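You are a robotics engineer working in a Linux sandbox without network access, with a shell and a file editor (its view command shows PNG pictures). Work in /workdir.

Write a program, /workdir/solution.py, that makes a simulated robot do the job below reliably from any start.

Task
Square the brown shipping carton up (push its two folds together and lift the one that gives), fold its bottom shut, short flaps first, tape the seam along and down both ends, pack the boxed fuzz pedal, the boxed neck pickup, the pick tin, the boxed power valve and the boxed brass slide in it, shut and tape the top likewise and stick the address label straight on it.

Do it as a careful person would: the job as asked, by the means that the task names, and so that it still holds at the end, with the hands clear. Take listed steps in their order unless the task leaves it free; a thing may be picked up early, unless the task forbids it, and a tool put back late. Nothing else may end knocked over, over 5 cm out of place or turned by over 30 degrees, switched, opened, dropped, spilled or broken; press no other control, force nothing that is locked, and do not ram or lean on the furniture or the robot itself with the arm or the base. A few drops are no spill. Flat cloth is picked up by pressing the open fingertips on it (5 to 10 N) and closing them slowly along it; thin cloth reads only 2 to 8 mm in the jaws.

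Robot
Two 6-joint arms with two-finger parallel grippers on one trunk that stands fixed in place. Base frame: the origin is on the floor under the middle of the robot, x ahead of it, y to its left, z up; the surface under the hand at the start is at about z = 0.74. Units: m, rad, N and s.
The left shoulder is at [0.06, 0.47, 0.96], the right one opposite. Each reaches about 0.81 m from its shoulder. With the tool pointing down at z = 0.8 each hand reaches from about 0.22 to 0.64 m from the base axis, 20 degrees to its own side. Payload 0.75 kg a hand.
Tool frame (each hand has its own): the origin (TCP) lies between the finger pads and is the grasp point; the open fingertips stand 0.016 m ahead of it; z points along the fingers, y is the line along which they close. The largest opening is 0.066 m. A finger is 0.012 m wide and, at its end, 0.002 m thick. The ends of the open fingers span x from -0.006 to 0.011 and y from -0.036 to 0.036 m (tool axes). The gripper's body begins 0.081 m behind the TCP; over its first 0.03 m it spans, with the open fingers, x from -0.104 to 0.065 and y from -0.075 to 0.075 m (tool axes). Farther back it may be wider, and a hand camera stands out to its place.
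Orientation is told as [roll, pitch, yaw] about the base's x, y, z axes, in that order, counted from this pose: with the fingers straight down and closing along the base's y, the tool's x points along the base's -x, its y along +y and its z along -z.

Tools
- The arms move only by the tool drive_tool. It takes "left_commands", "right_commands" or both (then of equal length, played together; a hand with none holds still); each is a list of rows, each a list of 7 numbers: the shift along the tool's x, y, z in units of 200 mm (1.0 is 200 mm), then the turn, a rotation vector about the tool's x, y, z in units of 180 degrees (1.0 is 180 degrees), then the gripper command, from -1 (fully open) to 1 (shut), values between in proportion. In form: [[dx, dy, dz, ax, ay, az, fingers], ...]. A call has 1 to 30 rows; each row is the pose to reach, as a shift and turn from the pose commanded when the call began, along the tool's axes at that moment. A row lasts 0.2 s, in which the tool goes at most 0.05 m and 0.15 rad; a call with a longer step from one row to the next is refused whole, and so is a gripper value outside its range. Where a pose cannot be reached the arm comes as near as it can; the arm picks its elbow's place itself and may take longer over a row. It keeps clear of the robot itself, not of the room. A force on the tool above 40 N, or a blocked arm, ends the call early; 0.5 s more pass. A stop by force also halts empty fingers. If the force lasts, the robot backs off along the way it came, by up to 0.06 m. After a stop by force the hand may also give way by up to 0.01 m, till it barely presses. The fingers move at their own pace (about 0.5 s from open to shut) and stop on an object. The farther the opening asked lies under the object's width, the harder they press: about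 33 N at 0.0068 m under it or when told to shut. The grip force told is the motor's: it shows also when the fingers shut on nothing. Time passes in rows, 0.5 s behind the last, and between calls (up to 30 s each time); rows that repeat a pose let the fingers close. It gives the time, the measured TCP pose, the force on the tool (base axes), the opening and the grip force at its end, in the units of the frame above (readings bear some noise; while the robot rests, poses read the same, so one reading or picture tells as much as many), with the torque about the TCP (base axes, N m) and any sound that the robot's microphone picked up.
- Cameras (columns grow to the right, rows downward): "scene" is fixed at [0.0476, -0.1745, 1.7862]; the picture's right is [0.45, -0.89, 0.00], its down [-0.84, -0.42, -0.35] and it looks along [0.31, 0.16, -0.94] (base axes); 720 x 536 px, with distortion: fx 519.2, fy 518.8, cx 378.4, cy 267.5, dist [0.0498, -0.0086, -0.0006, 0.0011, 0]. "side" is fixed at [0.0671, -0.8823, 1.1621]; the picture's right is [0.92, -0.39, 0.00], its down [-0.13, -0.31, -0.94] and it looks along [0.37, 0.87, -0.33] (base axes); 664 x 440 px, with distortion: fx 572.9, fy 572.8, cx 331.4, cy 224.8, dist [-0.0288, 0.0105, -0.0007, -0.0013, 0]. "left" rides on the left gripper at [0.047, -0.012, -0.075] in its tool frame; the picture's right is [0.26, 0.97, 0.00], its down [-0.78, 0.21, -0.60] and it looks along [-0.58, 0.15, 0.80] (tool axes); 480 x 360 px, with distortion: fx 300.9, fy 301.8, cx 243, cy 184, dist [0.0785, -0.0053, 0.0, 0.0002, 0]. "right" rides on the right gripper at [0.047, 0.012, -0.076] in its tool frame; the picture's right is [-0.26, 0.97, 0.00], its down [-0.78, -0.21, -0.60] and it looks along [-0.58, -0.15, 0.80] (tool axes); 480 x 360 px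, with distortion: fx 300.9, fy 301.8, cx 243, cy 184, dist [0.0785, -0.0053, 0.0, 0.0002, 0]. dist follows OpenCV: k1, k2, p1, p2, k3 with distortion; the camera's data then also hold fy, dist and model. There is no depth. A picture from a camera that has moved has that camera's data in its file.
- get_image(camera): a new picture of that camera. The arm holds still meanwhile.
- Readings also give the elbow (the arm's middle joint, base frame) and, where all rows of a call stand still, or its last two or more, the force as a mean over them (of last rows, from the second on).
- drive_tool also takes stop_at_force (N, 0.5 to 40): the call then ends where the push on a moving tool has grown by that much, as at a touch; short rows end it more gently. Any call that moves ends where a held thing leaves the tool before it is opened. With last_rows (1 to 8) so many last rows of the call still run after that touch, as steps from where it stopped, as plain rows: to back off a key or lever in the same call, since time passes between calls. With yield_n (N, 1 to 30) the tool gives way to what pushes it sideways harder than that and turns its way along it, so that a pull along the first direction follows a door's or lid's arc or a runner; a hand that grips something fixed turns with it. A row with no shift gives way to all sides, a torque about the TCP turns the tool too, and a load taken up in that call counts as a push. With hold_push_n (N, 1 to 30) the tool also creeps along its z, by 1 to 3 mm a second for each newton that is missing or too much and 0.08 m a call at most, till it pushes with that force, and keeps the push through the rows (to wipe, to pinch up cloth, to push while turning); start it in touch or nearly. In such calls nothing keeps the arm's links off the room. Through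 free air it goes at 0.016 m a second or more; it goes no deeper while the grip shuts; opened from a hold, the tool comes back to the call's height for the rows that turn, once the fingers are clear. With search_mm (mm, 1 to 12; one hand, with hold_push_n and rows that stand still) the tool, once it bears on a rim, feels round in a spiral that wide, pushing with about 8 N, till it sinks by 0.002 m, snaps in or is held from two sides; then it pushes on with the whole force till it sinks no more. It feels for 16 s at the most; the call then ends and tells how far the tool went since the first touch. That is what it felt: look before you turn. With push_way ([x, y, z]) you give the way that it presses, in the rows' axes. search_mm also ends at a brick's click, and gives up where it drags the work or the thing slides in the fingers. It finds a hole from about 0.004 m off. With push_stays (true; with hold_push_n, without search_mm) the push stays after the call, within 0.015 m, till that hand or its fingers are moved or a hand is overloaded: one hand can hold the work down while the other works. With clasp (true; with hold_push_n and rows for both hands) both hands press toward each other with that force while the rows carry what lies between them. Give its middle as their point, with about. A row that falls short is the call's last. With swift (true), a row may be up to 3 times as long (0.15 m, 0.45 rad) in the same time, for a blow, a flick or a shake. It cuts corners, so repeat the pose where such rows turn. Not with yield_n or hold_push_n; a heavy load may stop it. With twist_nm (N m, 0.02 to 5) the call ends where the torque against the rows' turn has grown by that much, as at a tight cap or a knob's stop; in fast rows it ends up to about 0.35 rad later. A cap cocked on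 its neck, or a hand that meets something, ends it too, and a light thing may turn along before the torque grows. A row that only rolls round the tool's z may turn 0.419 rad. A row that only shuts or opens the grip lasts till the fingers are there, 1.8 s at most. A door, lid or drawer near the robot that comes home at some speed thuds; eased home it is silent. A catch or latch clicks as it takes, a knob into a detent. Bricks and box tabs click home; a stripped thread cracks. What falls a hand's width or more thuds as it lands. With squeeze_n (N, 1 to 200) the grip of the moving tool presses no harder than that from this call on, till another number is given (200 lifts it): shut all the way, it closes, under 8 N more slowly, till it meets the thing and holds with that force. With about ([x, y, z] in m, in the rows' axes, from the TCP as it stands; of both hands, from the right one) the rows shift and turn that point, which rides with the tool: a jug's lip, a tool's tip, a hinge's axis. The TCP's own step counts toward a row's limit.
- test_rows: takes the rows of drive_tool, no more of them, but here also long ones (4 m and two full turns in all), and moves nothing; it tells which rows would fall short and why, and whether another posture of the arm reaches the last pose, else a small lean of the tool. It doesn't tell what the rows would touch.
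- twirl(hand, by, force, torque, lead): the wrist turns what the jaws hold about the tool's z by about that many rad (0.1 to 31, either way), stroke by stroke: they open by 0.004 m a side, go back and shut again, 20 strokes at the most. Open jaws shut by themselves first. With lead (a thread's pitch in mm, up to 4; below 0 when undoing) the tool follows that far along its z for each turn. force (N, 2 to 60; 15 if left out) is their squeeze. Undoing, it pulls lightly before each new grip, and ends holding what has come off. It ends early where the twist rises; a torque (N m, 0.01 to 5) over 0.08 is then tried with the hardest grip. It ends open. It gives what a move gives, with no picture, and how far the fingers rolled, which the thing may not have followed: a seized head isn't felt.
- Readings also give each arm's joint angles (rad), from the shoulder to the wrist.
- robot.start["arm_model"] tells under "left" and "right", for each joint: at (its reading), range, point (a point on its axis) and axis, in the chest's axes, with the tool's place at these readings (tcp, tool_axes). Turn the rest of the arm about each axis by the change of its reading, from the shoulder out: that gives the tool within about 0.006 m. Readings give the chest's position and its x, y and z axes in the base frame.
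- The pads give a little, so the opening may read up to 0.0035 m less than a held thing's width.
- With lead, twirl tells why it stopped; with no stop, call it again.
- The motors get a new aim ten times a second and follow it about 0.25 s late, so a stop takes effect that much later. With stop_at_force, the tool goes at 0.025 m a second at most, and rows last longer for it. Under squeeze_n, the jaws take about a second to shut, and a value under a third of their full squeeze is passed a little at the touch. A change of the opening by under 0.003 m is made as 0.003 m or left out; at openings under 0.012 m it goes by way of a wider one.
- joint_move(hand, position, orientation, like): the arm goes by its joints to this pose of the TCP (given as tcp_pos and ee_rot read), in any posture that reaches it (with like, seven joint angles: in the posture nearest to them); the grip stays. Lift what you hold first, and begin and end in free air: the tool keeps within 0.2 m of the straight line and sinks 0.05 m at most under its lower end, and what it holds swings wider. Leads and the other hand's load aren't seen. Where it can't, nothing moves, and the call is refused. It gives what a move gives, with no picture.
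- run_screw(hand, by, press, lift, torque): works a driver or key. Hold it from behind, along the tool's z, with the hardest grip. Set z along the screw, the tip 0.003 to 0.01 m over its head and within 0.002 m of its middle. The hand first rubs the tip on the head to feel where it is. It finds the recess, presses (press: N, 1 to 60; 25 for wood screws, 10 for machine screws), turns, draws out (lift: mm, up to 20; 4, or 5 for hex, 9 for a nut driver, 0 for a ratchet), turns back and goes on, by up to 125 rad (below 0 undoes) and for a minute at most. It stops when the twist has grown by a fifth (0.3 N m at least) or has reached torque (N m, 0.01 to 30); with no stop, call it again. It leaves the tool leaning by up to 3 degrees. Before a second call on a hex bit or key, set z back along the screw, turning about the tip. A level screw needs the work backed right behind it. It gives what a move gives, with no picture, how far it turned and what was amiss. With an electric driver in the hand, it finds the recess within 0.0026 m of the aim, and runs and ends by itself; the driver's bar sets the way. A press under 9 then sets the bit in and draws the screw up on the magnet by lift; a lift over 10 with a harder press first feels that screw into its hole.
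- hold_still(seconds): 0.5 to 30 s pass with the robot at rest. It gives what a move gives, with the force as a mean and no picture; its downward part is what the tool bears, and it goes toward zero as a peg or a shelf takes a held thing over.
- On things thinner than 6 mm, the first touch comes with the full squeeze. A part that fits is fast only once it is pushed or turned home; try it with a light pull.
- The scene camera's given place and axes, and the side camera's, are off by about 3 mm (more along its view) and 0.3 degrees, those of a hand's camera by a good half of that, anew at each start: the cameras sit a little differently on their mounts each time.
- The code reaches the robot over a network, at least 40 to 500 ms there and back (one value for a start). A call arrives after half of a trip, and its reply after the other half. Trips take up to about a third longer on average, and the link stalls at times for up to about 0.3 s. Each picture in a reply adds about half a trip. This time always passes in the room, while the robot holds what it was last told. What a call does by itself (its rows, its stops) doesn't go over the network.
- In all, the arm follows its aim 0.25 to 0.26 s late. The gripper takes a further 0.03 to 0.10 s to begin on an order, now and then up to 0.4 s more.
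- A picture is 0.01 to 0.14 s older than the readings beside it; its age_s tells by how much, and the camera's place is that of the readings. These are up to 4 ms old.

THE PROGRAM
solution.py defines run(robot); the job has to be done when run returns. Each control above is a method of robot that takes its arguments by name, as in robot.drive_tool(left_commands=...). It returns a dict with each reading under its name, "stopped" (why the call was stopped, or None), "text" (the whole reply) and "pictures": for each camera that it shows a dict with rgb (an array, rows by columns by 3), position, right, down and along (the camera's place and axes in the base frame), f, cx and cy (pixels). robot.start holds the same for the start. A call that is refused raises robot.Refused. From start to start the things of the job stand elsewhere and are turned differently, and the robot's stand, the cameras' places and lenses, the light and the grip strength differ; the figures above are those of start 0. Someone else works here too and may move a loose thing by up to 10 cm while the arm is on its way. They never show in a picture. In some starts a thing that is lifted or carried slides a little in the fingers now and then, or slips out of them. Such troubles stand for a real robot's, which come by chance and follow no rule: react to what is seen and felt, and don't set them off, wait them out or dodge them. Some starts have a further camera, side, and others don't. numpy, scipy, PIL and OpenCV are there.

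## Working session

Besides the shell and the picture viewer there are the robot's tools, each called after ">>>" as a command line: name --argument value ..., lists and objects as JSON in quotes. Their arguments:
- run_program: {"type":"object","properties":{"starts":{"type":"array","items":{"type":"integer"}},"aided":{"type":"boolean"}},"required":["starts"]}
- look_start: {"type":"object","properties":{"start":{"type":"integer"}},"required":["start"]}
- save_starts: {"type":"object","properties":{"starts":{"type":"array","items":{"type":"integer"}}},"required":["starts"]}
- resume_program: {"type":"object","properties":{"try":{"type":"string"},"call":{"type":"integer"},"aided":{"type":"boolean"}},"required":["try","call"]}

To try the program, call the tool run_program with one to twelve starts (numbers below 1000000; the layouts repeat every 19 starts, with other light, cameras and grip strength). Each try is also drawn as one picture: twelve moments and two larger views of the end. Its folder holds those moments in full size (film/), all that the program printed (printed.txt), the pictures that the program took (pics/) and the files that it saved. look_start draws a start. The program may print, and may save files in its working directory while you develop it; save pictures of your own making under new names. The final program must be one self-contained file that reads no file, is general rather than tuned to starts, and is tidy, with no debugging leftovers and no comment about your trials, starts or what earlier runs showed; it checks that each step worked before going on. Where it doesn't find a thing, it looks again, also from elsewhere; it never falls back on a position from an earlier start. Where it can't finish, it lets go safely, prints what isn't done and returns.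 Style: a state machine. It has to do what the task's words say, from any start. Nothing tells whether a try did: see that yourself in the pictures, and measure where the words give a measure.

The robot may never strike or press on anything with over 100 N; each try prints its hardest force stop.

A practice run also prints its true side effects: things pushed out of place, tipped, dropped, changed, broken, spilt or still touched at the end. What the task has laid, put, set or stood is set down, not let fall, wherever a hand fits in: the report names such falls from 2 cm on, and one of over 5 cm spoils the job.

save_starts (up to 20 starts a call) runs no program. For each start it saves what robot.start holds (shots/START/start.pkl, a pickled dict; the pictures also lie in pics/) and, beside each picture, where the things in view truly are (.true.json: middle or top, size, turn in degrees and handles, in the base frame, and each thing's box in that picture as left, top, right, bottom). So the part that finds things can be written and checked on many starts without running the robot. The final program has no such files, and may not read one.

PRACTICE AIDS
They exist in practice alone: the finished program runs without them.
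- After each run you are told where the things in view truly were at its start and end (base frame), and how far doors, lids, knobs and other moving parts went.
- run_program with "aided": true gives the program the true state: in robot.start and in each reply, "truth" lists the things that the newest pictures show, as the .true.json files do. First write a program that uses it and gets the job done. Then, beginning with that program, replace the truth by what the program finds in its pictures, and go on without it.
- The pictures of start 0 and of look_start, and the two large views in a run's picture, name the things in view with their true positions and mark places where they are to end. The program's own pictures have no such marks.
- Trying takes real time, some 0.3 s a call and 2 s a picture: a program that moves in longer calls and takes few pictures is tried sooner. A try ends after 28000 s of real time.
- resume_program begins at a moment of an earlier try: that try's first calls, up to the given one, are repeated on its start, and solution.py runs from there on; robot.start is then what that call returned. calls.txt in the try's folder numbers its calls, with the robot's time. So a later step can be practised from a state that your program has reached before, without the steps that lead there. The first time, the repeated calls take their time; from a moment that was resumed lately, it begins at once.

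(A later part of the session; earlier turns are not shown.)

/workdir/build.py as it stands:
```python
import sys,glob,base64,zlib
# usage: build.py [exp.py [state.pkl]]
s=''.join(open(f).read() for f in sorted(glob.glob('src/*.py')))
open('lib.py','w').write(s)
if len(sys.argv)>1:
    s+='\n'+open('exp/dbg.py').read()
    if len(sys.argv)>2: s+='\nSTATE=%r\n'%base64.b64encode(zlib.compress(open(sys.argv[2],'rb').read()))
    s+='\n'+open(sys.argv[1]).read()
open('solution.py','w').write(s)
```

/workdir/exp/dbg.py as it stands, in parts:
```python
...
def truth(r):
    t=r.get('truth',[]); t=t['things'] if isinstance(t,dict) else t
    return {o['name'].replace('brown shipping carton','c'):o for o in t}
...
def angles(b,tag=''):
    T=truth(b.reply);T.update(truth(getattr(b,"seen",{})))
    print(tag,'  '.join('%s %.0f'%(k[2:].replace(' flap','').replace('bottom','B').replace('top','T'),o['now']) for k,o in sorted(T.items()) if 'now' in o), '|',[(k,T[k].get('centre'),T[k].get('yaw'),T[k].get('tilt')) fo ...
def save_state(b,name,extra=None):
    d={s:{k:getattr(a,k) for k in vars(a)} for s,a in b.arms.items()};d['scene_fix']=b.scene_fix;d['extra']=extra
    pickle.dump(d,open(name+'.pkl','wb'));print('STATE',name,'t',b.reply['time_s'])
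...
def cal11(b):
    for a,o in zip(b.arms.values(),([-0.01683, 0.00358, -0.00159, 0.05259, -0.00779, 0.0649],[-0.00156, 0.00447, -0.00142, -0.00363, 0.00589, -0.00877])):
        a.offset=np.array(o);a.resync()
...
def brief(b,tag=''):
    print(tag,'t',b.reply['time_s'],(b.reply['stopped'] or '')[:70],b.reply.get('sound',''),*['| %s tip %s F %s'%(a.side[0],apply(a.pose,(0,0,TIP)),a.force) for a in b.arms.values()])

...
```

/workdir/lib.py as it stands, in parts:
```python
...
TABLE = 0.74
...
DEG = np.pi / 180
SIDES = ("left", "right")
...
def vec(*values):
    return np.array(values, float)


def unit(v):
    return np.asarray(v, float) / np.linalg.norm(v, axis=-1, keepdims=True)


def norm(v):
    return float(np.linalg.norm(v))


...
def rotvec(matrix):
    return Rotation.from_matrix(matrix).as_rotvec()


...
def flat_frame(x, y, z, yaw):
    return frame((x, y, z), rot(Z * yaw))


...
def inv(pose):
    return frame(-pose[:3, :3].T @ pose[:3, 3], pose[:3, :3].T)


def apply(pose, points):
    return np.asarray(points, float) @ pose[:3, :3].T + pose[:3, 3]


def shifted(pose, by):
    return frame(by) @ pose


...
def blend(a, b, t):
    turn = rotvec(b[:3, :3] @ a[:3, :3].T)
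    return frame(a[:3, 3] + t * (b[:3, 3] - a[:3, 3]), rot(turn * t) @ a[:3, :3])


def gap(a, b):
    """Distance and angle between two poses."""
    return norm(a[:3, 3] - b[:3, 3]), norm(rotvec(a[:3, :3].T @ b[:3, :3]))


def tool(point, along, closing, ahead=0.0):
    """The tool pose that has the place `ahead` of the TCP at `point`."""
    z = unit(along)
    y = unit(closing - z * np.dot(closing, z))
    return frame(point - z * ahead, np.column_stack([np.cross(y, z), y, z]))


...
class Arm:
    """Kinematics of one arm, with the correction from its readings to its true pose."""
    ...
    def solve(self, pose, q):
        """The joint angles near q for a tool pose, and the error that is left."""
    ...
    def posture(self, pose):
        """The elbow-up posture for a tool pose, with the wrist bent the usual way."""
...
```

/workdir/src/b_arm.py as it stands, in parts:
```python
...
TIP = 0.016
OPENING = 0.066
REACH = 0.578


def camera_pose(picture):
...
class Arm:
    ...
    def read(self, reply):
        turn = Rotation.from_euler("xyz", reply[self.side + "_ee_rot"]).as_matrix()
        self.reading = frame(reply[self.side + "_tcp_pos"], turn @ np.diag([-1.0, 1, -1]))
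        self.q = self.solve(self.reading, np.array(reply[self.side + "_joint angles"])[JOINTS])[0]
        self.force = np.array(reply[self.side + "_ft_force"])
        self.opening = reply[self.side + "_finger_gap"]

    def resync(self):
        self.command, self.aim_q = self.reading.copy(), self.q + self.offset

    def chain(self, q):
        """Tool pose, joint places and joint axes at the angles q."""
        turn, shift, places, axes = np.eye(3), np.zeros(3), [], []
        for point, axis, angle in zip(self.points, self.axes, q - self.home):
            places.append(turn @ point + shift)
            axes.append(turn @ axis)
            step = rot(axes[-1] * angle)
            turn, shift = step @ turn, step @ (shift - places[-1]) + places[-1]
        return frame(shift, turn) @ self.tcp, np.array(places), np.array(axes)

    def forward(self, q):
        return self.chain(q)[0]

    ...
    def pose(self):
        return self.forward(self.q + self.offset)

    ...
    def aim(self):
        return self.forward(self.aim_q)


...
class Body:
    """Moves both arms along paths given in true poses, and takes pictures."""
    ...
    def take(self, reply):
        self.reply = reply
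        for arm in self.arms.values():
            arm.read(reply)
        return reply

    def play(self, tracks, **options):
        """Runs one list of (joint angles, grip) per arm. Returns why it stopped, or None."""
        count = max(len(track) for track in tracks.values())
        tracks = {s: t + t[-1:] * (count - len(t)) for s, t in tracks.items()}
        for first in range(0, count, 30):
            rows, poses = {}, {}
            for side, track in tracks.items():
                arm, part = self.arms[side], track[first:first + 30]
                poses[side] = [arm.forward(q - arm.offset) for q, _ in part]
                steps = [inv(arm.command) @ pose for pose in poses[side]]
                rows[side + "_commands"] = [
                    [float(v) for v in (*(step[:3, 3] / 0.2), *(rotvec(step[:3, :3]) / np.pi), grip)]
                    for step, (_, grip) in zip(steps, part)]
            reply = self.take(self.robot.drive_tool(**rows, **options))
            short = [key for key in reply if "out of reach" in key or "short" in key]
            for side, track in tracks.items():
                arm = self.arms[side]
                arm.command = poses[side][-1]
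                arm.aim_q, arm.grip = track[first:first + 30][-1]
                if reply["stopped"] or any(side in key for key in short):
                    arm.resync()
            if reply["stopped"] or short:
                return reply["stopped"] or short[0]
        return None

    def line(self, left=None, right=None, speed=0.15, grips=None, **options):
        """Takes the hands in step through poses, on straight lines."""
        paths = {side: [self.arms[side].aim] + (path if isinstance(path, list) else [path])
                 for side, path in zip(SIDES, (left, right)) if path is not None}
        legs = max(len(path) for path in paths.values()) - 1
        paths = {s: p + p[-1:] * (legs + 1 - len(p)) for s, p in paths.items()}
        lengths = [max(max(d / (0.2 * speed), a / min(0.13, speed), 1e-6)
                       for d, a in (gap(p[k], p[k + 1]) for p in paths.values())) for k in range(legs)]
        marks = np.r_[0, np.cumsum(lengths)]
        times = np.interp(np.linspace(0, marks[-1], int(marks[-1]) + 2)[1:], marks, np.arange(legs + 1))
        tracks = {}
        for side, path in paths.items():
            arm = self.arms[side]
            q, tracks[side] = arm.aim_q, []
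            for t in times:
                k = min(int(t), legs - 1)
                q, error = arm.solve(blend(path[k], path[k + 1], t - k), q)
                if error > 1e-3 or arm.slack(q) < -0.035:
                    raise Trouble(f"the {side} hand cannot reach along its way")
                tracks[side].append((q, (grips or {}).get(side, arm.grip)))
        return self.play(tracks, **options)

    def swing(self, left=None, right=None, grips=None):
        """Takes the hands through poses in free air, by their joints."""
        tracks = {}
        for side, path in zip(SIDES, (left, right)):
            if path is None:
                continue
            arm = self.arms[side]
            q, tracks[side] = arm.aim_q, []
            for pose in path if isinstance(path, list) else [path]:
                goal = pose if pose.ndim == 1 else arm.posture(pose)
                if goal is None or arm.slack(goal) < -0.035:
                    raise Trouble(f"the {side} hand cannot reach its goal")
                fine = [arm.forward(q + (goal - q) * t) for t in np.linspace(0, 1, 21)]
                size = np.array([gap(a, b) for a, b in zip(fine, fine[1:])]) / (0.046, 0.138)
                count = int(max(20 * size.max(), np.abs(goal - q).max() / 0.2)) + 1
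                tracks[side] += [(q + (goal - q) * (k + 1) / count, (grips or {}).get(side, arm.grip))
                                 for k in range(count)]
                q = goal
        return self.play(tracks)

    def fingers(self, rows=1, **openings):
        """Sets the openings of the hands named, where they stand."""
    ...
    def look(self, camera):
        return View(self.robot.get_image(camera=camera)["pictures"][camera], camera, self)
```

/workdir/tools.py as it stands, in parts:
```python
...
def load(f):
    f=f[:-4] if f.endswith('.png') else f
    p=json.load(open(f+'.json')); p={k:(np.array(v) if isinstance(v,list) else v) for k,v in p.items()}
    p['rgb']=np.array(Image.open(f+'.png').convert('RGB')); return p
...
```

```bash
cd /workdir; python3 - <<'EOF'
s=open('src/b_arm.py').read()
s=s.replace('''        self.command, self.aim_q = self.reading.copy(), self.q + self.offset
''','''        self.command, self.aim_q = self.reading.copy(), self.q + self.offset
        self.rubbing = np.zeros(6)

    def ordered(self, q, rubbing):
        """The pose to order so that the joints, trailing by their friction, come to q."""
        now, places, _ = self.chain(q - self.offset)
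        radius = norm(((now[:3, 3] + places[4]) / 2 - self.points[1])[:2])
        return self.forward(q - self.offset + rubbing * vec(0.0045, 0.024 * radius, 0.007, 0.003, 0.003, 0.006))

    def learn(self, share):
        """In free air, what is left between aim and pose is an error in the tracked command."""
        miss = self.reading @ inv(self.forward(self.aim_q - self.offset))
        self.command = blend(self.command, miss @ self.command, share)
''')
a=s.index('    def play(');b=s.index('    def line(')
s=s[:a]+'''    def play(self, tracks, free=False, **options):
        """Runs one list of (joint angles, grip) per arm. Returns why it stopped, or None."""
        count = max(len(track) for track in tracks.values())
        plans = {}
        for side, track in tracks.items():
            arm = self.arms[side]
            q, rubbing, plans[side] = arm.aim_q, arm.rubbing, []
            for goal, grip in track + track[-1:] * (count - len(track)):
                q, rubbing = goal, np.clip(rubbing + (goal - q) / 0.001, -1, 1)
                plans[side].append((arm.ordered(q, rubbing), grip, q, rubbing))
        k = 0
        while k < len(plans[side]):
            before = {s: plan[k - 1][0] if k else self.arms[s].command for s, plan in plans.items()}
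            if any(d > 0.049 or a > 0.147 for d, a in (gap(before[s], plans[s][k][0]) for s in plans)):
                for side, plan in plans.items():
                    plan.insert(k, (blend(before[side], plan[k][0], 0.5), *plan[k][1:]))
            else:
                k += 1
        for first in range(0, k, 30):
            rows = {}
            for side, plan in plans.items():
                arm, part = self.arms[side], plan[first:first + 30]
                steps = [(inv(arm.command) @ pose, grip) for pose, grip, _, _ in part]
                rows[side + "_commands"] = [
                    [float(v) for v in (*(step[:3, 3] / 0.2), *(rotvec(step[:3, :3]) / np.pi), grip)]
                    for step, grip in steps]
                arm.command, arm.grip, arm.aim_q, arm.rubbing = part[-1]
            reply = self.take(self.robot.drive_tool(**rows, **options))
            short = [key for key in reply if "out of reach" in key or "short" in key]
            for side in plans:
                if reply["stopped"] or any(side in key for key in short):
                    self.arms[side].resync()
            if reply["stopped"] or short:
                return reply["stopped"] or short[0]
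        if free:
            for side in plans:
                self.arms[side].learn(0.6)
        return None

    def settle(self, within=0.001, tries=3, sides=SIDES):
        """Brings hands in free air closer to their aims."""
        for _ in range(tries):
            tracks = {}
            for side in sides:
                arm = self.arms[side]
                if norm(apply(arm.pose, Z * TIP) - apply(arm.aim, Z * TIP)) > within:
                    tracks[side] = [(arm.aim_q, arm.grip)]
                    arm.aim_q = arm.q + arm.offset
            if tracks:
                self.play(tracks, free=True)

'''+s[b:]
s=s.replace("        return self.play(tracks)\n\n    def fingers","        return self.play(tracks, free=True)\n\n    def fingers")
open('src/b_arm.py','w').write(s)
EOF
cat > exp/sq2.py <<'EOF'

def run(robot):
    b=Body(robot);cal11(b)
    C=flat_frame(.384,.023,TABLE,-85*DEG);u,v=C[:3,0],C[:3,1]
    def H(uu,zz,lean): return tool(apply(C,(uu,0,zz)),-Z*np.cos(lean*DEG)+u*np.sin(lean*DEG),-u,TIP)
    def lag(t): print(t,*[((a.aim[:3,3]-a.pose[:3,3])*1e3).round(1) for a in b.arms.values()])
    b.swing(H(-.112,.12,30),H(.252,.12,-30),grips=dict(left=1,right=1));lag('a')
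    b.line(H(-.112,.06,30),H(.252,.06,-30),speed=.08,free=True);lag('b')
    b.line(H(-.09,.05,30),H(.23,.05,-30),speed=.08,free=True);lag('c')
    b.line(H(-.112,.055,30),H(.252,.055,-30),speed=.08,free=True);lag('d')
    b.line(H(-.112,.01,30),H(.252,.01,-30),speed=.08,free=True);lag('e')
    b.line(H(-.112,-.004,30),H(.252,-.004,-30),speed=.03);brief(b,'table')
    zl,zr=(apply(a.pose,(0,0,TIP))[2]-TABLE for a in b.arms.values())
    zl+=.0012;zr+=.0062
    b.line(H(-.112,zl+.003,30),H(.252,zr+.003,-30),speed=.05,free=True);lag('f')
    b.line(H(-.107,zl,30),H(.247,zr,-30),speed=.02,free=True);lag('g')
    b.settle(.0007);lag('h');brief(b)
    b.line(H(-.100,zl,30),H(.238,zr,-30),speed=.02);brief(b,'touch')
    for k in range(1,9):
        st=b.line(H(-.100+.003*k,zl,30),H(.238-.004*k,zr+.002*k,-30),speed=.03);brief(b,k);b.look('side');angles(b)
        if st or truth(b.seen)['c left wall']['now']>30: break
    b.look('scene');angles(b)
EOF
python3 build.py exp/sq2.py
```

```text
(no output)
```

>>> run_program --starts '[11]' --aided true

```text
start 11: the program ran to its end; ended at 21 s after 29 calls; force stops 0; side effects: mo carton is still touched; mo carton right is still touched; mo carton back is still touched; picture: runs/012_start11/film.png
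truly, at the start (base frame, m): brown shipping carton middle [0.384, 0.023, 0.742], turned -85.0 degrees; boxed fuzz pedal middle [0.515, 0.307, 0.768], turned -88.0 degrees; brown shipping carton inside top [0.339, 0.019, 0.813], turned -85.0 degrees; boxed neck pickup middle [0.432, 0.312, 0.759], turned -93.0 degrees; pick tin middle [0.35, 0.322, 0.754], turned -85.0 degrees; boxed power valve middle [0.495, 0.209, 0.762], turned 1.0 degrees; boxed brass slide middle [0.365, 0.22, 0.759], turned -4.0 degrees; address label middle [0.362, -0.45, 0.815], turned -90.0 degrees; brown shipping carton back bottom flap middle [0.309, -0.124, 0.751], turned to 0.0 degrees (shut 90.0, open 0.0); order tray middle [0.43, 0.272, 0.746], turned -90.0 degrees; brown shipping carton right bottom flap middle [0.316, -0.153, 0.744], turned to -0.0 degrees (shut 90.0, open 0.0); brown shipping carton front bottom flap middle [0.298, 0.016, 0.742], turned to 0.0 degrees (shut 90.0, open 0.0); brown shipping carton back wall middle [0.395, -0.117, 0.751], turned to 178.0 degrees (shut 90.0, open 0.0); brown shipping carton left bottom flap middle [0.299, 0.046, 0.748], turned to 0.0 degrees (shut 90.0, open 0.0); brown shipping carton left wall middle [0.381, 0.053, 0.748], turned to 2.0 degrees (shut 90.0, open 0.0); brown shipping carton left top flap middle [0.463, 0.06, 0.748], turned to 0.0 degrees (shut 90.0, open 0.0)
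truly, at the end (base frame, m): brown shipping carton middle [0.393, 0.022, 0.742], turned -85.0 degrees; boxed fuzz pedal middle [0.515, 0.307, 0.768], turned -88.0 degrees; brown shipping carton inside top [0.349, 0.018, 0.813], turned -85.0 degrees; boxed neck pickup middle [0.432, 0.312, 0.759], turned -93.0 degrees; pick tin middle [0.35, 0.322, 0.754], turned -85.0 degrees; boxed power valve middle [0.495, 0.209, 0.762], turned 1.0 degrees; boxed brass slide middle [0.365, 0.22, 0.759], turned -4.0 degrees; address label middle [0.362, -0.45, 0.815], turned -90.0 degrees; brown shipping carton left wall middle [0.39, 0.052, 0.752], turned to 5.0 degrees (shut 90.0, open 0.0); brown shipping carton right wall middle [0.409, -0.147, 0.748], turned to 5.0 degrees (shut 90.0, open 0.0); red tape gun middle [0.458, -0.294, 0.769], turned 3.0 degrees; brown shipping carton back wall middle [0.406, -0.117, 0.758], turned to 175.0 degrees (shut 90.0, open 0.0); brown shipping carton left bottom flap middle [0.308, 0.045, 0.752], turned to 0.0 degrees (shut 90.0, open 0.0); brown shipping carton left top flap middle [0.472, 0.06, 0.752], turned to 0.0 degrees (shut 90.0, open 0.0); brown shipping carton right bottom flap middle [0.327, -0.155, 0.748], turned to -0.0 degrees (shut 90.0, open 0.0); brown shipping carton back top flap middle [0.492, -0.109, 0.758], turned to 0.0 degrees (shut 90.0, open 0.0)
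truly, parts that move: brown shipping carton back bottom flap turns from 90 (shut) to 0 (open) degrees: 0 at the start, 0 to 0 on the way, 0 at the end; brown shipping carton right bottom flap turns from 90 (shut) to 0 (open) degrees: -0 at the start, -0 to -0 on the way, -0 at the end; brown shipping carton front bottom flap turns from 90 (shut) to 0 (open) degrees: 0 at the start, 0 to 0 on the way, 0 at the end; brown shipping carton back wall turns from 90 (shut) to 0 (open) degrees: 178 at the start, 175 to 178 on the way, 175 at the end; brown shipping carton left bottom flap turns from 90 (shut) to 0 (open) degrees: 0 at the start, 0 to 0 on the way, 0 at the end; brown shipping carton left wall turns from 90 (shut) to 0 (open) degrees: 2 at the start, 2 to 5 on the way, 5 at the end; brown shipping carton left top flap turns from 90 (shut) to 0 (open) degrees: 0 at the start, 0 to 0 on the way, 0 at the end; brown shipping carton back top flap turns from 90 (shut) to 0 (open) degrees: 0 at the start, 0 to 0 on the way, 0 at the end
p [ 0.407 -0.217  0.746] F [-3.  -2.9  1. ]
1 t 14.6   | l tip [0.376 0.124 0.739] F [-3.6  6.6  2.6] | r tip [ 0.408 -0.216  0.747] F [-0.5 -3.4 -2.7]
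 back T 0  back wall 178  front B 0  left B 0  left T 0  left wall 2  right B -0 | [('c', [0.384, 0.025, 0.742], -85.0, 0), ('red tape gun', [0.457, -0.294, 0.769], 3.0, 0)]
2 t 15.5   | l tip [0.377 0.123 0.738] F [-6.3 10.4  6. ] | r tip [ 0.409 -0.217  0.747] F [ 0.7 -5.5 -0.6]
 back T 0  back wall 178  front B 0  left B 0  left T 0  left wall 2  right B -0 | [('c', [0.384, 0.025, 0.742], -85.0, 0), ('red tape gun', [0.457, -0.294, 0.769], 3.0, 0)]
3 t 16.4   | l tip [0.378 0.123 0.738] F [-7.9 12.7  9.3] | r tip [ 0.409 -0.217  0.747] F [ 0.6 -9.5 -0.2]
 back T 0  back wall 178  front B 0  left B 0  left T 0  left wall 2  right B -0 | [('c', [0.385, 0.024, 0.742], -85.0, 0), ('red tape gun', [0.457, -0.294, 0.769], 3.0, 0)]
4 t 17.3   | l tip [0.38  0.122 0.738] F [-8.6 15.8 11.4] | r tip [ 0.411 -0.217  0.748] F [ -0.1 -11.8  -1.3]
 back T 0  back wall 178  front B 0  left B 0  left T 0  left wall 2  right B -0 | [('c', [0.387, 0.024, 0.742], -85.0, 0), ('red tape gun', [0.457, -0.294, 0.769], 3.0, 0)]
5 t 18.2   | l tip [0.381 0.122 0.738] F [-10.1  18.7  13.5] | r tip [ 0.413 -0.218  0.75 ] F [  0.2 -14.2  -3.4]
 back T 0  back wall 177  front B 0  left B 0  left T 0  left wall 3  right B -0 | [('c', [0.389, 0.023, 0.742], -85.0, 0), ('red tape gun', [0.457, -0.294, 0.769], 3.0, 0)]
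6 t 19.1   | l tip [0.383 0.121 0.738] F [-11.5  21.1  15. ] | r tip [ 0.415 -0.218  0.751] F [  0.  -15.5  -3.8]
 back T 0  back wall 176  front B 0  left B 0  left T 0  left wall 4  right B -0 | [('c', [0.39, 0.023, 0.742], -85.0, 0), ('red tape gun', [0.457, -0.294, 0.769], 3.0, 0)]
7 t 20.0   | l tip [0.384 0.121 0.738] F [-11.6  25.   19. ] | r tip [ 0.417 -0.218  0.752] F [ -0.8 -19.4  -3.1]
 back T 0  back wall 176  front B 0  left B 0  left T 0  left wall 4  right B -0 | [('c', [0.391, 0.022, 0.742], -85.0, 0), ('red tape gun', [0.458, -0.294, 0.769], 3.0, 0)]
8 t 20.9   | l tip [0.385 0.12  0.738] F [-14.4  27.7  21. ] | r tip [ 0.419 -0.219  0.753] F [ -0.1 -20.5  -2.4]
 back T 0  back wall 175  front B 0  left B 0  left T 0  left wall 5  right B -0 | [('c', [0.393, 0.022, 0.742], -85.0, 0), ('red tape gun', [0.458, -0.294, 0.769], 3.0, 0)]
 back T 0  back wall 175  front B 0  left B 0  left T 0  left wall 5  right B -0 | [('c', [0.393, 0.022, 0.742], -85.0, 0), ('red tape gun', [0.458, -0.294, 0.769], 3.0, 0)]
```

```bash
cd /workdir; head -12 runs/012_start11/printed.txt | cut -c1-200; cat > exp/kp.py <<'EOF'

def run(robot):
    b=Body(robot);cal11(b);log=[];rng=np.random.default_rng(0)
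    for al in((0,-.5,-1),(.4,0,-1)):
      P={'left':tool(vec(.56,.06,.741),vec(*al),Y,TIP),'right':tool(vec(.56,-.13,.741),vec(*al)*(1,-1,1),Y,TIP)}
      if al[0]==0: P={'left':tool(vec(.38,.06,.752),vec(*al),Y,TIP),'right':tool(vec(.38,-.15,.752),vec(*al)*(1,-1,1),Y,TIP)}
      b.swing(**{s:shifted(p,Z*.1) for s,p in P.items()},grips=dict(left=1,right=1))
      b.line(**{s:shifted(p,Z*.01) for s,p in P.items()},free=True)
      for k in range(14):
        d=vec(*rng.normal(0,.006,2),-.006-.018*rng.random()) if k else -Z*.012
        b.line(**{s:shifted(p,d) for s,p in P.items()},speed=.04)
        log.append({s:dict(q=a.q,cmd=a.solve(a.command,a.q)[0],F=a.force,T=np.array(b.reply[s+'_ft_torque']),chain=a.chain(a.q),stop=b.reply['stopped']) for s,a in b.arms.items()})
      b.line(**{s:shifted(p,Z*.1) for s,p in P.items()},free=True)
    pickle.dump(log,open('kp.pkl','wb'))
EOF
python3 build.py exp/kp.py
```

```text
a [ 1.1 -0.7  2.4] [-0.7 -0.9  0.3]
b [-0.9  0.1 -0.4] [ 0.2 -0.4 -1.1]
c [ 0.9 -0.3 -0. ] [ 1.5 -2.5  0.8]
d [-0.6  1.1  0.6] [ 1.8 -0.7  2. ]
e [-0.  -0.3 -1.6] [ 0.   0.4 -1. ]
table t 8.1   | l tip [0.376 0.135 0.738] F [-6.   6.4  7. ] | r tip [ 0.407 -0.228  0.739] F [-7.7 -4.9 11.2]
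f [-1.6 -1.   1. ] [0.3 0.7 0.8]
g [-1.   0.5 -1.6] [-1.2 -0.2 -0.7]
h [0.8 0.7 0.6] [ 0.3 -0.1  0.8]
 t 12.6   | l tip [0.374 0.129 0.739] F [ 0.4  0.3 -3.5] | r tip [ 0.405 -0.223  0.745] F [ 2.8  1.5 -3.4]
touch t 13.8   | l tip [0.376 0.124 0.74 ] F [-3.2  3.9  1.4] | r tip [ 0.407 -0.217  0.746] F [-3.  -2.9  1. ]
1 t 14.6   | l tip [0.376 0.124 0.739] F [-3.6  6.6  2.6] | r tip [ 0.408 -0.216  0.747] F [-0.5 -3.4 -2.7]
```

>>> run_program --starts '[11]' --aided true

```text
start 11: the program crashed; ended at 20 s after 17 calls; force stops 3, the hardest at 52 N; side effects: none; picture: runs/013_start11/film.png
truly, at the start (base frame, m): brown shipping carton middle [0.384, 0.023, 0.742], turned -85.0 degrees; boxed fuzz pedal middle [0.515, 0.307, 0.768], turned -88.0 degrees; brown shipping carton inside top [0.339, 0.019, 0.813], turned -85.0 degrees; boxed neck pickup middle [0.432, 0.312, 0.759], turned -93.0 degrees; pick tin middle [0.35, 0.322, 0.754], turned -85.0 degrees; boxed power valve middle [0.495, 0.209, 0.762], turned 1.0 degrees; boxed brass slide middle [0.365, 0.22, 0.759], turned -4.0 degrees; address label middle [0.362, -0.45, 0.815], turned -90.0 degrees; brown shipping carton back bottom flap middle [0.309, -0.124, 0.751], turned to 0.0 degrees (shut 90.0, open 0.0); order tray middle [0.43, 0.272, 0.746], turned -90.0 degrees; brown shipping carton right bottom flap middle [0.316, -0.153, 0.744], turned to -0.0 degrees (shut 90.0, open 0.0); brown shipping carton front bottom flap middle [0.298, 0.016, 0.742], turned to 0.0 degrees (shut 90.0, open 0.0); brown shipping carton back wall middle [0.395, -0.117, 0.751], turned to 178.0 degrees (shut 90.0, open 0.0); brown shipping carton left bottom flap middle [0.299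, 0.046, 0.748], turned to 0.0 degrees (shut 90.0, open 0.0); brown shipping carton left wall middle [0.381, 0.053, 0.748], turned to 2.0 degrees (shut 90.0, open 0.0); brown shipping carton left top flap middle [0.463, 0.06, 0.748], turned to 0.0 degrees (shut 90.0, open 0.0)
truly, at the end (base frame, m): brown shipping carton middle [0.384, 0.026, 0.742], turned -84.0 degrees; boxed fuzz pedal middle [0.515, 0.307, 0.768], turned -88.0 degrees; brown shipping carton inside top [0.339, 0.022, 0.813], turned -84.0 degrees; boxed neck pickup middle [0.432, 0.312, 0.759], turned -93.0 degrees; pick tin middle [0.35, 0.322, 0.754], turned -85.0 degrees; boxed power valve middle [0.495, 0.209, 0.762], turned 1.0 degrees; boxed brass slide middle [0.365, 0.22, 0.759], turned -4.0 degrees; address label middle [0.362, -0.45, 0.815], turned -90.0 degrees; brown shipping carton left wall middle [0.381, 0.056, 0.748], turned to 2.0 degrees (shut 90.0, open 0.0); brown shipping carton back wall middle [0.397, -0.113, 0.751], turned to 178.0 degrees (shut 90.0, open 0.0); brown shipping carton right bottom flap middle [0.318, -0.151, 0.744], turned to 0.0 degrees (shut 90.0, open 0.0); brown shipping carton back bottom flap middle [0.312, -0.122, 0.751], turned to 0.0 degrees (shut 90.0, open 0.0); brown shipping carton left bottom flap middle [0.299, 0.048, 0.748], turned to 0.0 degrees (shut 90.0, open 0.0); brown shipping carton left top flap middle [0.463, 0.064, 0.748], turned to 0.0 degrees (shut 90.0, open 0.0); brown shipping carton front bottom flap middle [0.298, 0.018, 0.742], turned to 0.2 degrees (shut 90.0, open 0.0); brown shipping carton front top flap middle [0.469, 0.035, 0.742], turned to 0.0 degrees (shut 90.0, open 0.0)
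truly, parts that move: brown shipping carton back bottom flap turns from 90 (shut) to 0 (open) degrees: 0 at the start, 0 to 0 on the way, 0 at the end; brown shipping carton right bottom flap turns from 90 (shut) to 0 (open) degrees: -0 at the start, -0 to -0 on the way, 0 at the end; brown shipping carton front bottom flap turns from 90 (shut) to 0 (open) degrees: 0 at the start, 0 to 0.2 on the way, 0.2 at the end; brown shipping carton back wall turns from 90 (shut) to 0 (open) degrees: 178 at the start, 178 to 178 on the way, 178 at the end; brown shipping carton left bottom flap turns from 90 (shut) to 0 (open) degrees: 0 at the start, 0 to 0 on the way, 0 at the end; brown shipping carton left wall turns from 90 (shut) to 0 (open) degrees: 2 at the start, 2 to 2 on the way, 2 at the end; brown shipping carton left top flap turns from 90 (shut) to 0 (open) degrees: 0 at the start, 0 to 0 on the way, 0 at the end; brown shipping carton front top flap turns from 90 (shut) to 0 (open) degrees: 0 at the start, 0 to 0 on the way, 0 at the end
Traceback (most recent call last):
  File "solution.py", line 547, in run
    b.swing(**{s:shifted(p,Z*.1) for s,p in P.items()},grips=dict(left=1,right=1))
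    ~~~~~~~^^^^^^^^^^^^^^^^^^^^^^^^^^^^^^^^^^^^^^^^^^^^^^^^^^^^^^^^^^^^^^^^^^^^^^^
  File "solution.py", line 315, in swing
    raise Trouble(f"the {side} hand cannot reach its goal")
<run_path>.Trouble: the left hand cannot reach its goal
```

```bash
cd /workdir; cat > an4.py <<'EOF'
import pickle,numpy as np,glob
np.set_printoptions(precision=2,suppress=True,linewidth=220)
log=pickle.load(open(sorted(glob.glob('runs/*/kp.pkl'))[-1],'rb'))
for s in('left','right'):
    L=[l[s] for l in log if not l[s]['stop']]
    lag=np.array([l['cmd']-l['q'] for l in L]);tau=[];tf=[]
    for l in L:
        now,pl,ax=l['chain'];J=np.vstack([np.cross(ax,now[:3,3]-pl).T,ax.T]);tau.append(-J.T@np.r_[l['F'],l['T']]);tf.append(-J[:3].T@l['F'])
    tau=np.array(tau);tf=np.array(tf)
    for j in range(6):
        o=''
        for t in(tau,tf):
            k=np.polyfit(t[:,j],lag[:,j],1);o+=' | kp %.1f r %.1f mrad range %.1f'%(1/k[0],1e3*np.std(lag[:,j]-np.polyval(k,t[:,j])),np.ptp(t[:,j]))
        print(s,j,o,'lagrange %.0f'%(np.ptp(lag[:,j])*1e3))
    for l,g in list(zip(L,lag))[:5]: print(l['F'],l['T'],g*1e3)
EOF
python3 an4.py
```

```text
Traceback (most recent call last):
  File "/workdir/an4.py", line 3, in <module>
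    log=pickle.load(open(sorted(glob.glob('runs/*/kp.pkl'))[-1],'rb'))
                         ~~~~~~~~~~~~~~~~~~~~~~~~~~~~~~~~~~^^^^
IndexError: list index out of range
```

```bash
cd /workdir; sed -i 's/for al in((0,-.5,-1),(.4,0,-1)):/for al in((0,-.5,-1),(-.1,-.1,-1)):/; s/vec(.56,.06,.741)/vec(.36,.08,.748)/; s/vec(.56,-.13,.741)/vec(.42,-.15,.75)/; s/-.006-.018\*rng.random()/-.005-.008*rng.random()/; s/-Z\*.012/-Z*.008/' exp/kp.py; python3 build.py exp/kp.py
```

```text
(no output)
```

>>> run_program --starts '[11]'

```text
start 11: the program ran to its end; ended at 38 s after 34 calls; force stops 0; side effects: none; picture: runs/014_start11/film.png
truly, at the start (base frame, m): brown shipping carton middle [0.384, 0.023, 0.742], turned -85.0 degrees; boxed fuzz pedal middle [0.515, 0.307, 0.768], turned -88.0 degrees; brown shipping carton inside top [0.339, 0.019, 0.813], turned -85.0 degrees; boxed neck pickup middle [0.432, 0.312, 0.759], turned -93.0 degrees; pick tin middle [0.35, 0.322, 0.754], turned -85.0 degrees; boxed power valve middle [0.495, 0.209, 0.762], turned 1.0 degrees; boxed brass slide middle [0.365, 0.22, 0.759], turned -4.0 degrees; address label middle [0.362, -0.45, 0.815], turned -90.0 degrees; brown shipping carton back bottom flap middle [0.309, -0.124, 0.751], turned to 0.0 degrees (shut 90.0, open 0.0); order tray middle [0.43, 0.272, 0.746], turned -90.0 degrees; brown shipping carton right bottom flap middle [0.316, -0.153, 0.744], turned to -0.0 degrees (shut 90.0, open 0.0); brown shipping carton front bottom flap middle [0.298, 0.016, 0.742], turned to 0.0 degrees (shut 90.0, open 0.0); brown shipping carton back wall middle [0.395, -0.117, 0.751], turned to 178.0 degrees (shut 90.0, open 0.0); brown shipping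 carton left bottom flap middle [0.299, 0.046, 0.748], turned to 0.0 degrees (shut 90.0, open 0.0); brown shipping carton left wall middle [0.381, 0.053, 0.748], turned to 2.0 degrees (shut 90.0, open 0.0); brown shipping carton left top flap middle [0.463, 0.06, 0.748], turned to 0.0 degrees (shut 90.0, open 0.0)
truly, at the end (base frame, m): brown shipping carton middle [0.387, 0.032, 0.742], turned -83.0 degrees; boxed fuzz pedal middle [0.515, 0.307, 0.768], turned -88.0 degrees; brown shipping carton inside top [0.342, 0.026, 0.813], turned -83.0 degrees; boxed neck pickup middle [0.432, 0.312, 0.759], turned -93.0 degrees; pick tin middle [0.35, 0.322, 0.754], turned -85.0 degrees; boxed power valve middle [0.495, 0.209, 0.762], turned 1.0 degrees; boxed brass slide middle [0.365, 0.22, 0.759], turned -4.0 degrees; address label middle [0.362, -0.45, 0.815], turned -90.0 degrees; brown shipping carton left wall middle [0.383, 0.061, 0.748], turned to 2.0 degrees (shut 90.0, open 0.0); brown shipping carton back wall middle [0.404, -0.107, 0.751], turned to 178.0 degrees (shut 90.0, open 0.0); brown shipping carton left bottom flap middle [0.301, 0.051, 0.748], turned to 0.0 degrees (shut 90.0, open 0.0); brown shipping carton back top flap middle [0.49, -0.096, 0.751], turned to 0.0 degrees (shut 90.0, open 0.0); brown shipping carton front bottom flap middle [0.301, 0.021, 0.742], turned to 0.1 degrees (shut 90.0, open 0.0); brown shipping carton right bottom flap middle [0.326, -0.147, 0.744], turned to 0.0 degrees (shut 90.0, open 0.0); brown shipping carton back bottom flap middle [0.319, -0.118, 0.751], turned to 0.0 degrees (shut 90.0, open 0.0); brown shipping carton left top flap middle [0.464, 0.072, 0.748], turned to 0.0 degrees (shut 90.0, open 0.0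)
truly, parts that move: brown shipping carton back bottom flap turns from 90 (shut) to 0 (open) degrees: 0 at the start, 0 to 0 on the way, 0 at the end; brown shipping carton right bottom flap turns from 90 (shut) to 0 (open) degrees: -0 at the start, -0 to -0 on the way, 0 at the end; brown shipping carton front bottom flap turns from 90 (shut) to 0 (open) degrees: 0 at the start, 0 to 0.1 on the way, 0.1 at the end; brown shipping carton back wall turns from 90 (shut) to 0 (open) degrees: 178 at the start, 178 to 178 on the way, 178 at the end; brown shipping carton left bottom flap turns from 90 (shut) to 0 (open) degrees: 0 at the start, 0 to 0 on the way, 0 at the end; brown shipping carton left wall turns from 90 (shut) to 0 (open) degrees: 2 at the start, 2 to 2 on the way, 2 at the end; brown shipping carton left top flap turns from 90 (shut) to 0 (open) degrees: 0 at the start, 0 to 0 on the way, 0 at the end; brown shipping carton front top flap turns from 90 (shut) to 0 (open) degrees: 0 at the start, 0 to 0 on the way, 0 at the end
```

```bash
cd /workdir; python3 an4.py
```

```text
left 0  | kp 78.2 r 6.3 mrad range 2.9 | kp 78.4 r 5.8 mrad range 3.1 lagrange 43
left 1  | kp 186.4 r 9.7 mrad range 7.3 | kp 188.8 r 9.7 mrad range 7.3 lagrange 37
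left 2  | kp 211.5 r 4.8 mrad range 5.6 | kp 213.0 r 4.9 mrad range 5.6 lagrange 37
left 3  | kp 81.6 r 3.4 mrad range 1.1 | kp 72.7 r 3.4 mrad range 0.9 lagrange 18
left 4  | kp 342.4 r 5.3 mrad range 4.5 | kp 349.7 r 5.3 mrad range 4.5 lagrange 28
left 5  | kp 12.4 r 5.8 mrad range 0.2 | kp -0.0 r 7.7 mrad range 0.0 lagrange 29
[-3.   4.8  8.3] [ 0.08  0.12 -0.03] [ 2.66 20.61 -4.47 -5.94 -9.58  4.51]
[-1.3  1.8 -1.7] [-0.04 -0.05 -0.02] [ 2.18 -7.74  1.31  1.08 -5.87 -2.94]
[-7.   8.  11.4] [0.09 0.16 0.  ] [  8.6   27.26  -7.76  -1.86 -11.    -2.8 ]
[0.6 0.1 3.5] [-0.05  0.03  0.08] [ -7.2    3.27  12.72   3.62  -6.26 -15.09]
[ 4.1 -3.1 -2.7] [-0.03  0.03 -0.01] [  7.47  -9.61  13.86   2.46 -10.94  -0.52]
right 0  | kp 71.1 r 7.2 mrad range 2.7 | kp 74.4 r 7.0 mrad range 2.9 lagrange 52
right 1  | kp 187.3 r 7.6 mrad range 7.7 | kp 190.6 r 7.6 mrad range 7.9 lagrange 43
right 2  | kp 195.4 r 5.0 mrad range 6.6 | kp 196.0 r 5.0 mrad range 6.4 lagrange 42
right 3  | kp 54.0 r 5.8 mrad range 1.4 | kp 51.7 r 6.2 mrad range 1.2 lagrange 29
right 4  | kp 228.6 r 5.4 mrad range 4.5 | kp 233.4 r 5.5 mrad range 4.5 lagrange 31
right 5  | kp 15.8 r 5.9 mrad range 0.2 | kp -0.2 r 7.1 mrad range 0.0 lagrange 31
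[ -8.7 -10.4  16. ] [-0.08  0.1   0.01] [ -1.68  24.63  -7.35  12.56 -10.98 -20.1 ]
[-1.5 -1.3 -0.7] [-0.01 -0.02  0.02] [-5.76 -3.32 -4.14  3.79  1.46 -8.06]
[-2.6 -5.3 18.2] [0.03 0.16 0.09] [-6.91 33.14  7.73 -5.5  -8.69 -8.42]
[-5.7 -8.7 12.6] [-0.07  0.08  0.04] [ 5.79 23.09 -3.5   0.73 -4.71 -5.58]
[ 5.3  2.7 -0.1] [ 0.03  0.07 -0.06] [-3.08 -5.35 12.16 -9.62  5.34 -4.49]
```

```bash
cd /workdir; cat > t3.py <<'EOF'
from lib import *
import pickle
np.set_printoptions(precision=1,suppress=True,linewidth=200)
st=pickle.load(open('shots/11/start.pkl','rb'))
C=flat_frame(.384,.023,TABLE,-85*DEG);u=C[:3,0]
def H(uu,zz,lean): return tool(apply(C,(uu,0,zz)),-Z*np.cos(lean*DEG)+u*np.sin(lean*DEG),-u,TIP)
for side,P,aim,tip,F in(('left',H(-.097,0,30),H(-.076,-.0008,30),(.385,.12,.738),(-14.4,27.7,21)),('right',H(.24,0.01,-30),H(.206,.0212,-30),(.419,-.219,.753),(-.1,-20.5,-2.4))):
    a=Arm(st,side);q=a.posture(P);now,pl,ax=a.chain(q);J=np.cross(ax,apply(now,Z*TIP)-pl).T
    print('obs',(apply(aim,Z*TIP)-tip)*1e3)
    for kp in([75,200,200,60,250,14],[43,265,227,10.4,37,10.4],[100,250,250,80,250,14]):
        Cm=J@np.diag(1/np.array(kp,float))@J.T;print(kp,-Cm@F*1e3)
    print(Cm*1e3*10)
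EOF
python3 t3.py
```

```text
obs [ -7.6 -21.3   1.2]
[75, 200, 200, 60, 250, 14] [ -5.9 -24.3   1.6]
[43, 265, 227, 10.4, 37, 10.4] [ -7.1 -42.    7. ]
[100, 250, 250, 80, 250, 14] [ -3.5 -18.5   1.2]
[[19.9  6.7  6.5]
 [ 6.7 14.4 -5.6]
 [ 6.5 -5.6 11.3]]
obs [-17.   36.8   8.2]
[75, 200, 200, 60, 250, 14] [-12.7  41.3  12.1]
[43, 265, 227, 10.4, 37, 10.4] [-29.7  86.7  22.8]
[100, 250, 250, 80, 250, 14] [-9.3 31.2  9.6]
[[16.2 -5.4  6.5]
 [-5.4 14.8  3.6]
 [ 6.5  3.6  9.1]]
```

```bash
cd /workdir; python3 - <<'EOF'
s=open('src/b_arm.py').read()
s=s.replace('''        self.rubbing = np.zeros(6)

    def ordered(self, q, rubbing):
        """The pose to order so that the joints, trailing by their friction, come to q."""
        now, places, _ = self.chain(q - self.offset)
        radius = norm(((now[:3, 3] + places[4]) / 2 - self.points[1])[:2])
        return self.forward(q - self.offset + rubbing * vec(0.0045, 0.024 * radius, 0.007, 0.003, 0.003, 0.006))
''','''        self.rubbing, self.push = np.zeros(6), np.zeros(3)

    def ordered(self, q, rubbing, push):
        """The pose to order so that the soft, rubbing joints come to q with the fingertips pushing."""
        now, places, axes = self.chain(q - self.offset)
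        radius = norm(((now[:3, 3] + places[4]) / 2 - self.points[1])[:2])
        trail = rubbing * vec(0.0045, 0.024 * radius, 0.007, 0.003, 0.003, 0.006)
        return self.forward(q - self.offset + trail + np.cross(axes, apply(now, Z * TIP) - places) @ push / STIFFNESS)
''')
s=s.replace("REACH = 0.578\n","REACH = 0.578\nSTIFFNESS = vec(80, 215, 215, 62, 250, 14)\n")
s=s.replace("def play(self, tracks, free=False, **options):","def play(self, tracks, free=False, pushes=None, **options):")
s=s.replace('''            for goal, grip in track + track[-1:] * (count - len(track)):
                q, rubbing = goal, np.clip(rubbing + (goal - q) / 0.001, -1, 1)
                plans[side].append((arm.ordered(q, rubbing), grip, q, rubbing))
''','''            ramp = np.zeros((count, 3))
            if pushes and side in pushes:
                ramp = np.linspace(arm.push, pushes[side], count + 1)[1:]
            for (goal, grip), push in zip(track + track[-1:] * count, ramp):
                q, rubbing = goal, np.clip(rubbing + (goal - q) / 0.001, -1, 1)
                plans[side].append((arm.ordered(q, rubbing, push), grip, q, rubbing, push))
''')
s=s.replace("for pose, grip, _, _ in part]","for pose, grip, *_ in part]")
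s=s.replace("arm.command, arm.grip, arm.aim_q, arm.rubbing = part[-1]","arm.command, arm.grip, arm.aim_q, arm.rubbing, arm.push = part[-1]")
s=s.replace("def line(self, left=None, right=None, speed=0.15, grips=None, **options):","def line(self, left=None, right=None, speed=0.15, grips=None, rows=1, **options):")
s=s.replace("np.linspace(0, marks[-1], int(marks[-1]) + 2)[1:]","np.linspace(0, marks[-1], max(rows, int(marks[-1]) + 1) + 1)[1:]")
open('src/b_arm.py','w').write(s)
EOF
cat > exp/sq2.py <<'EOF'

def run(robot):
    b=Body(robot);cal11(b)
    C=flat_frame(.384,.023,TABLE,-85*DEG);u,v=C[:3,0],C[:3,1]
    def H(uu,zz,lean): return tool(apply(C,(uu,0,zz)),-Z*np.cos(lean*DEG)+u*np.sin(lean*DEG),-u,TIP)
    b.swing(H(-.112,.12,30),H(.252,.12,-30),grips=dict(left=1,right=1))
    b.line(H(-.112,.06,30),H(.252,.06,-30),speed=.08,free=True)
    b.line(H(-.112,.01,30),H(.252,.01,-30),speed=.08,free=True)
    b.line(H(-.112,-.004,30),H(.252,-.004,-30),speed=.03);brief(b,'table')
    zl,zr=(apply(a.pose,(0,0,TIP))[2]-TABLE for a in b.arms.values())
    zl+=.0012;zr+=.0062
    b.line(H(-.112,zl+.003,30),H(.252,zr+.003,-30),speed=.05,free=True)
    b.line(H(-.107,zl,30),H(.247,zr,-30),speed=.02,free=True)
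    b.settle(.0007)
    b.line(H(-.100,zl,30),H(.238,zr,-30),speed=.02);brief(b,'touch')
    ul,ur=(apply(inv(C),apply(a.pose,(0,0,TIP)))[0] for a in b.arms.values())
    def go(th,F,rows=4):
        t=th*DEG;sh=.125*(1-np.cos(t));lean=np.interp(th,(45,100),(30,50))
        d=unit(vec(.2+.14*np.cos(t),.14*np.sin(t)))*F
        st=b.line(H(ul+sh,zl,lean),H(ur+sh-.14*(1-np.cos(t)),zr+.14*np.sin(t)-.005,-30),speed=.06,rows=rows,pushes=dict(left=u*d[0]-Z*1,right=-u*d[0]-Z*d[1]));brief(b,(th,F));b.look('side');angles(b)
        return st
    for th,F in((2,8),(4,16),(7,22),(11,24),(16,24),(23,22),(32,18),(45,14),(60,10),(75,8),(90,8),(100,8),(100,0)):
        if go(th,F): break
    b.line(shifted(b.left.pose,-u*.01),shifted(b.right.pose,u*.06+Z*.04),speed=.04)
    b.look('side');angles(b);robot.hold_still(seconds=10)
    b.look('scene');angles(b);save_state(b,'sq')
EOF
python3 build.py exp/sq2.py
```

```text
(no output)
```

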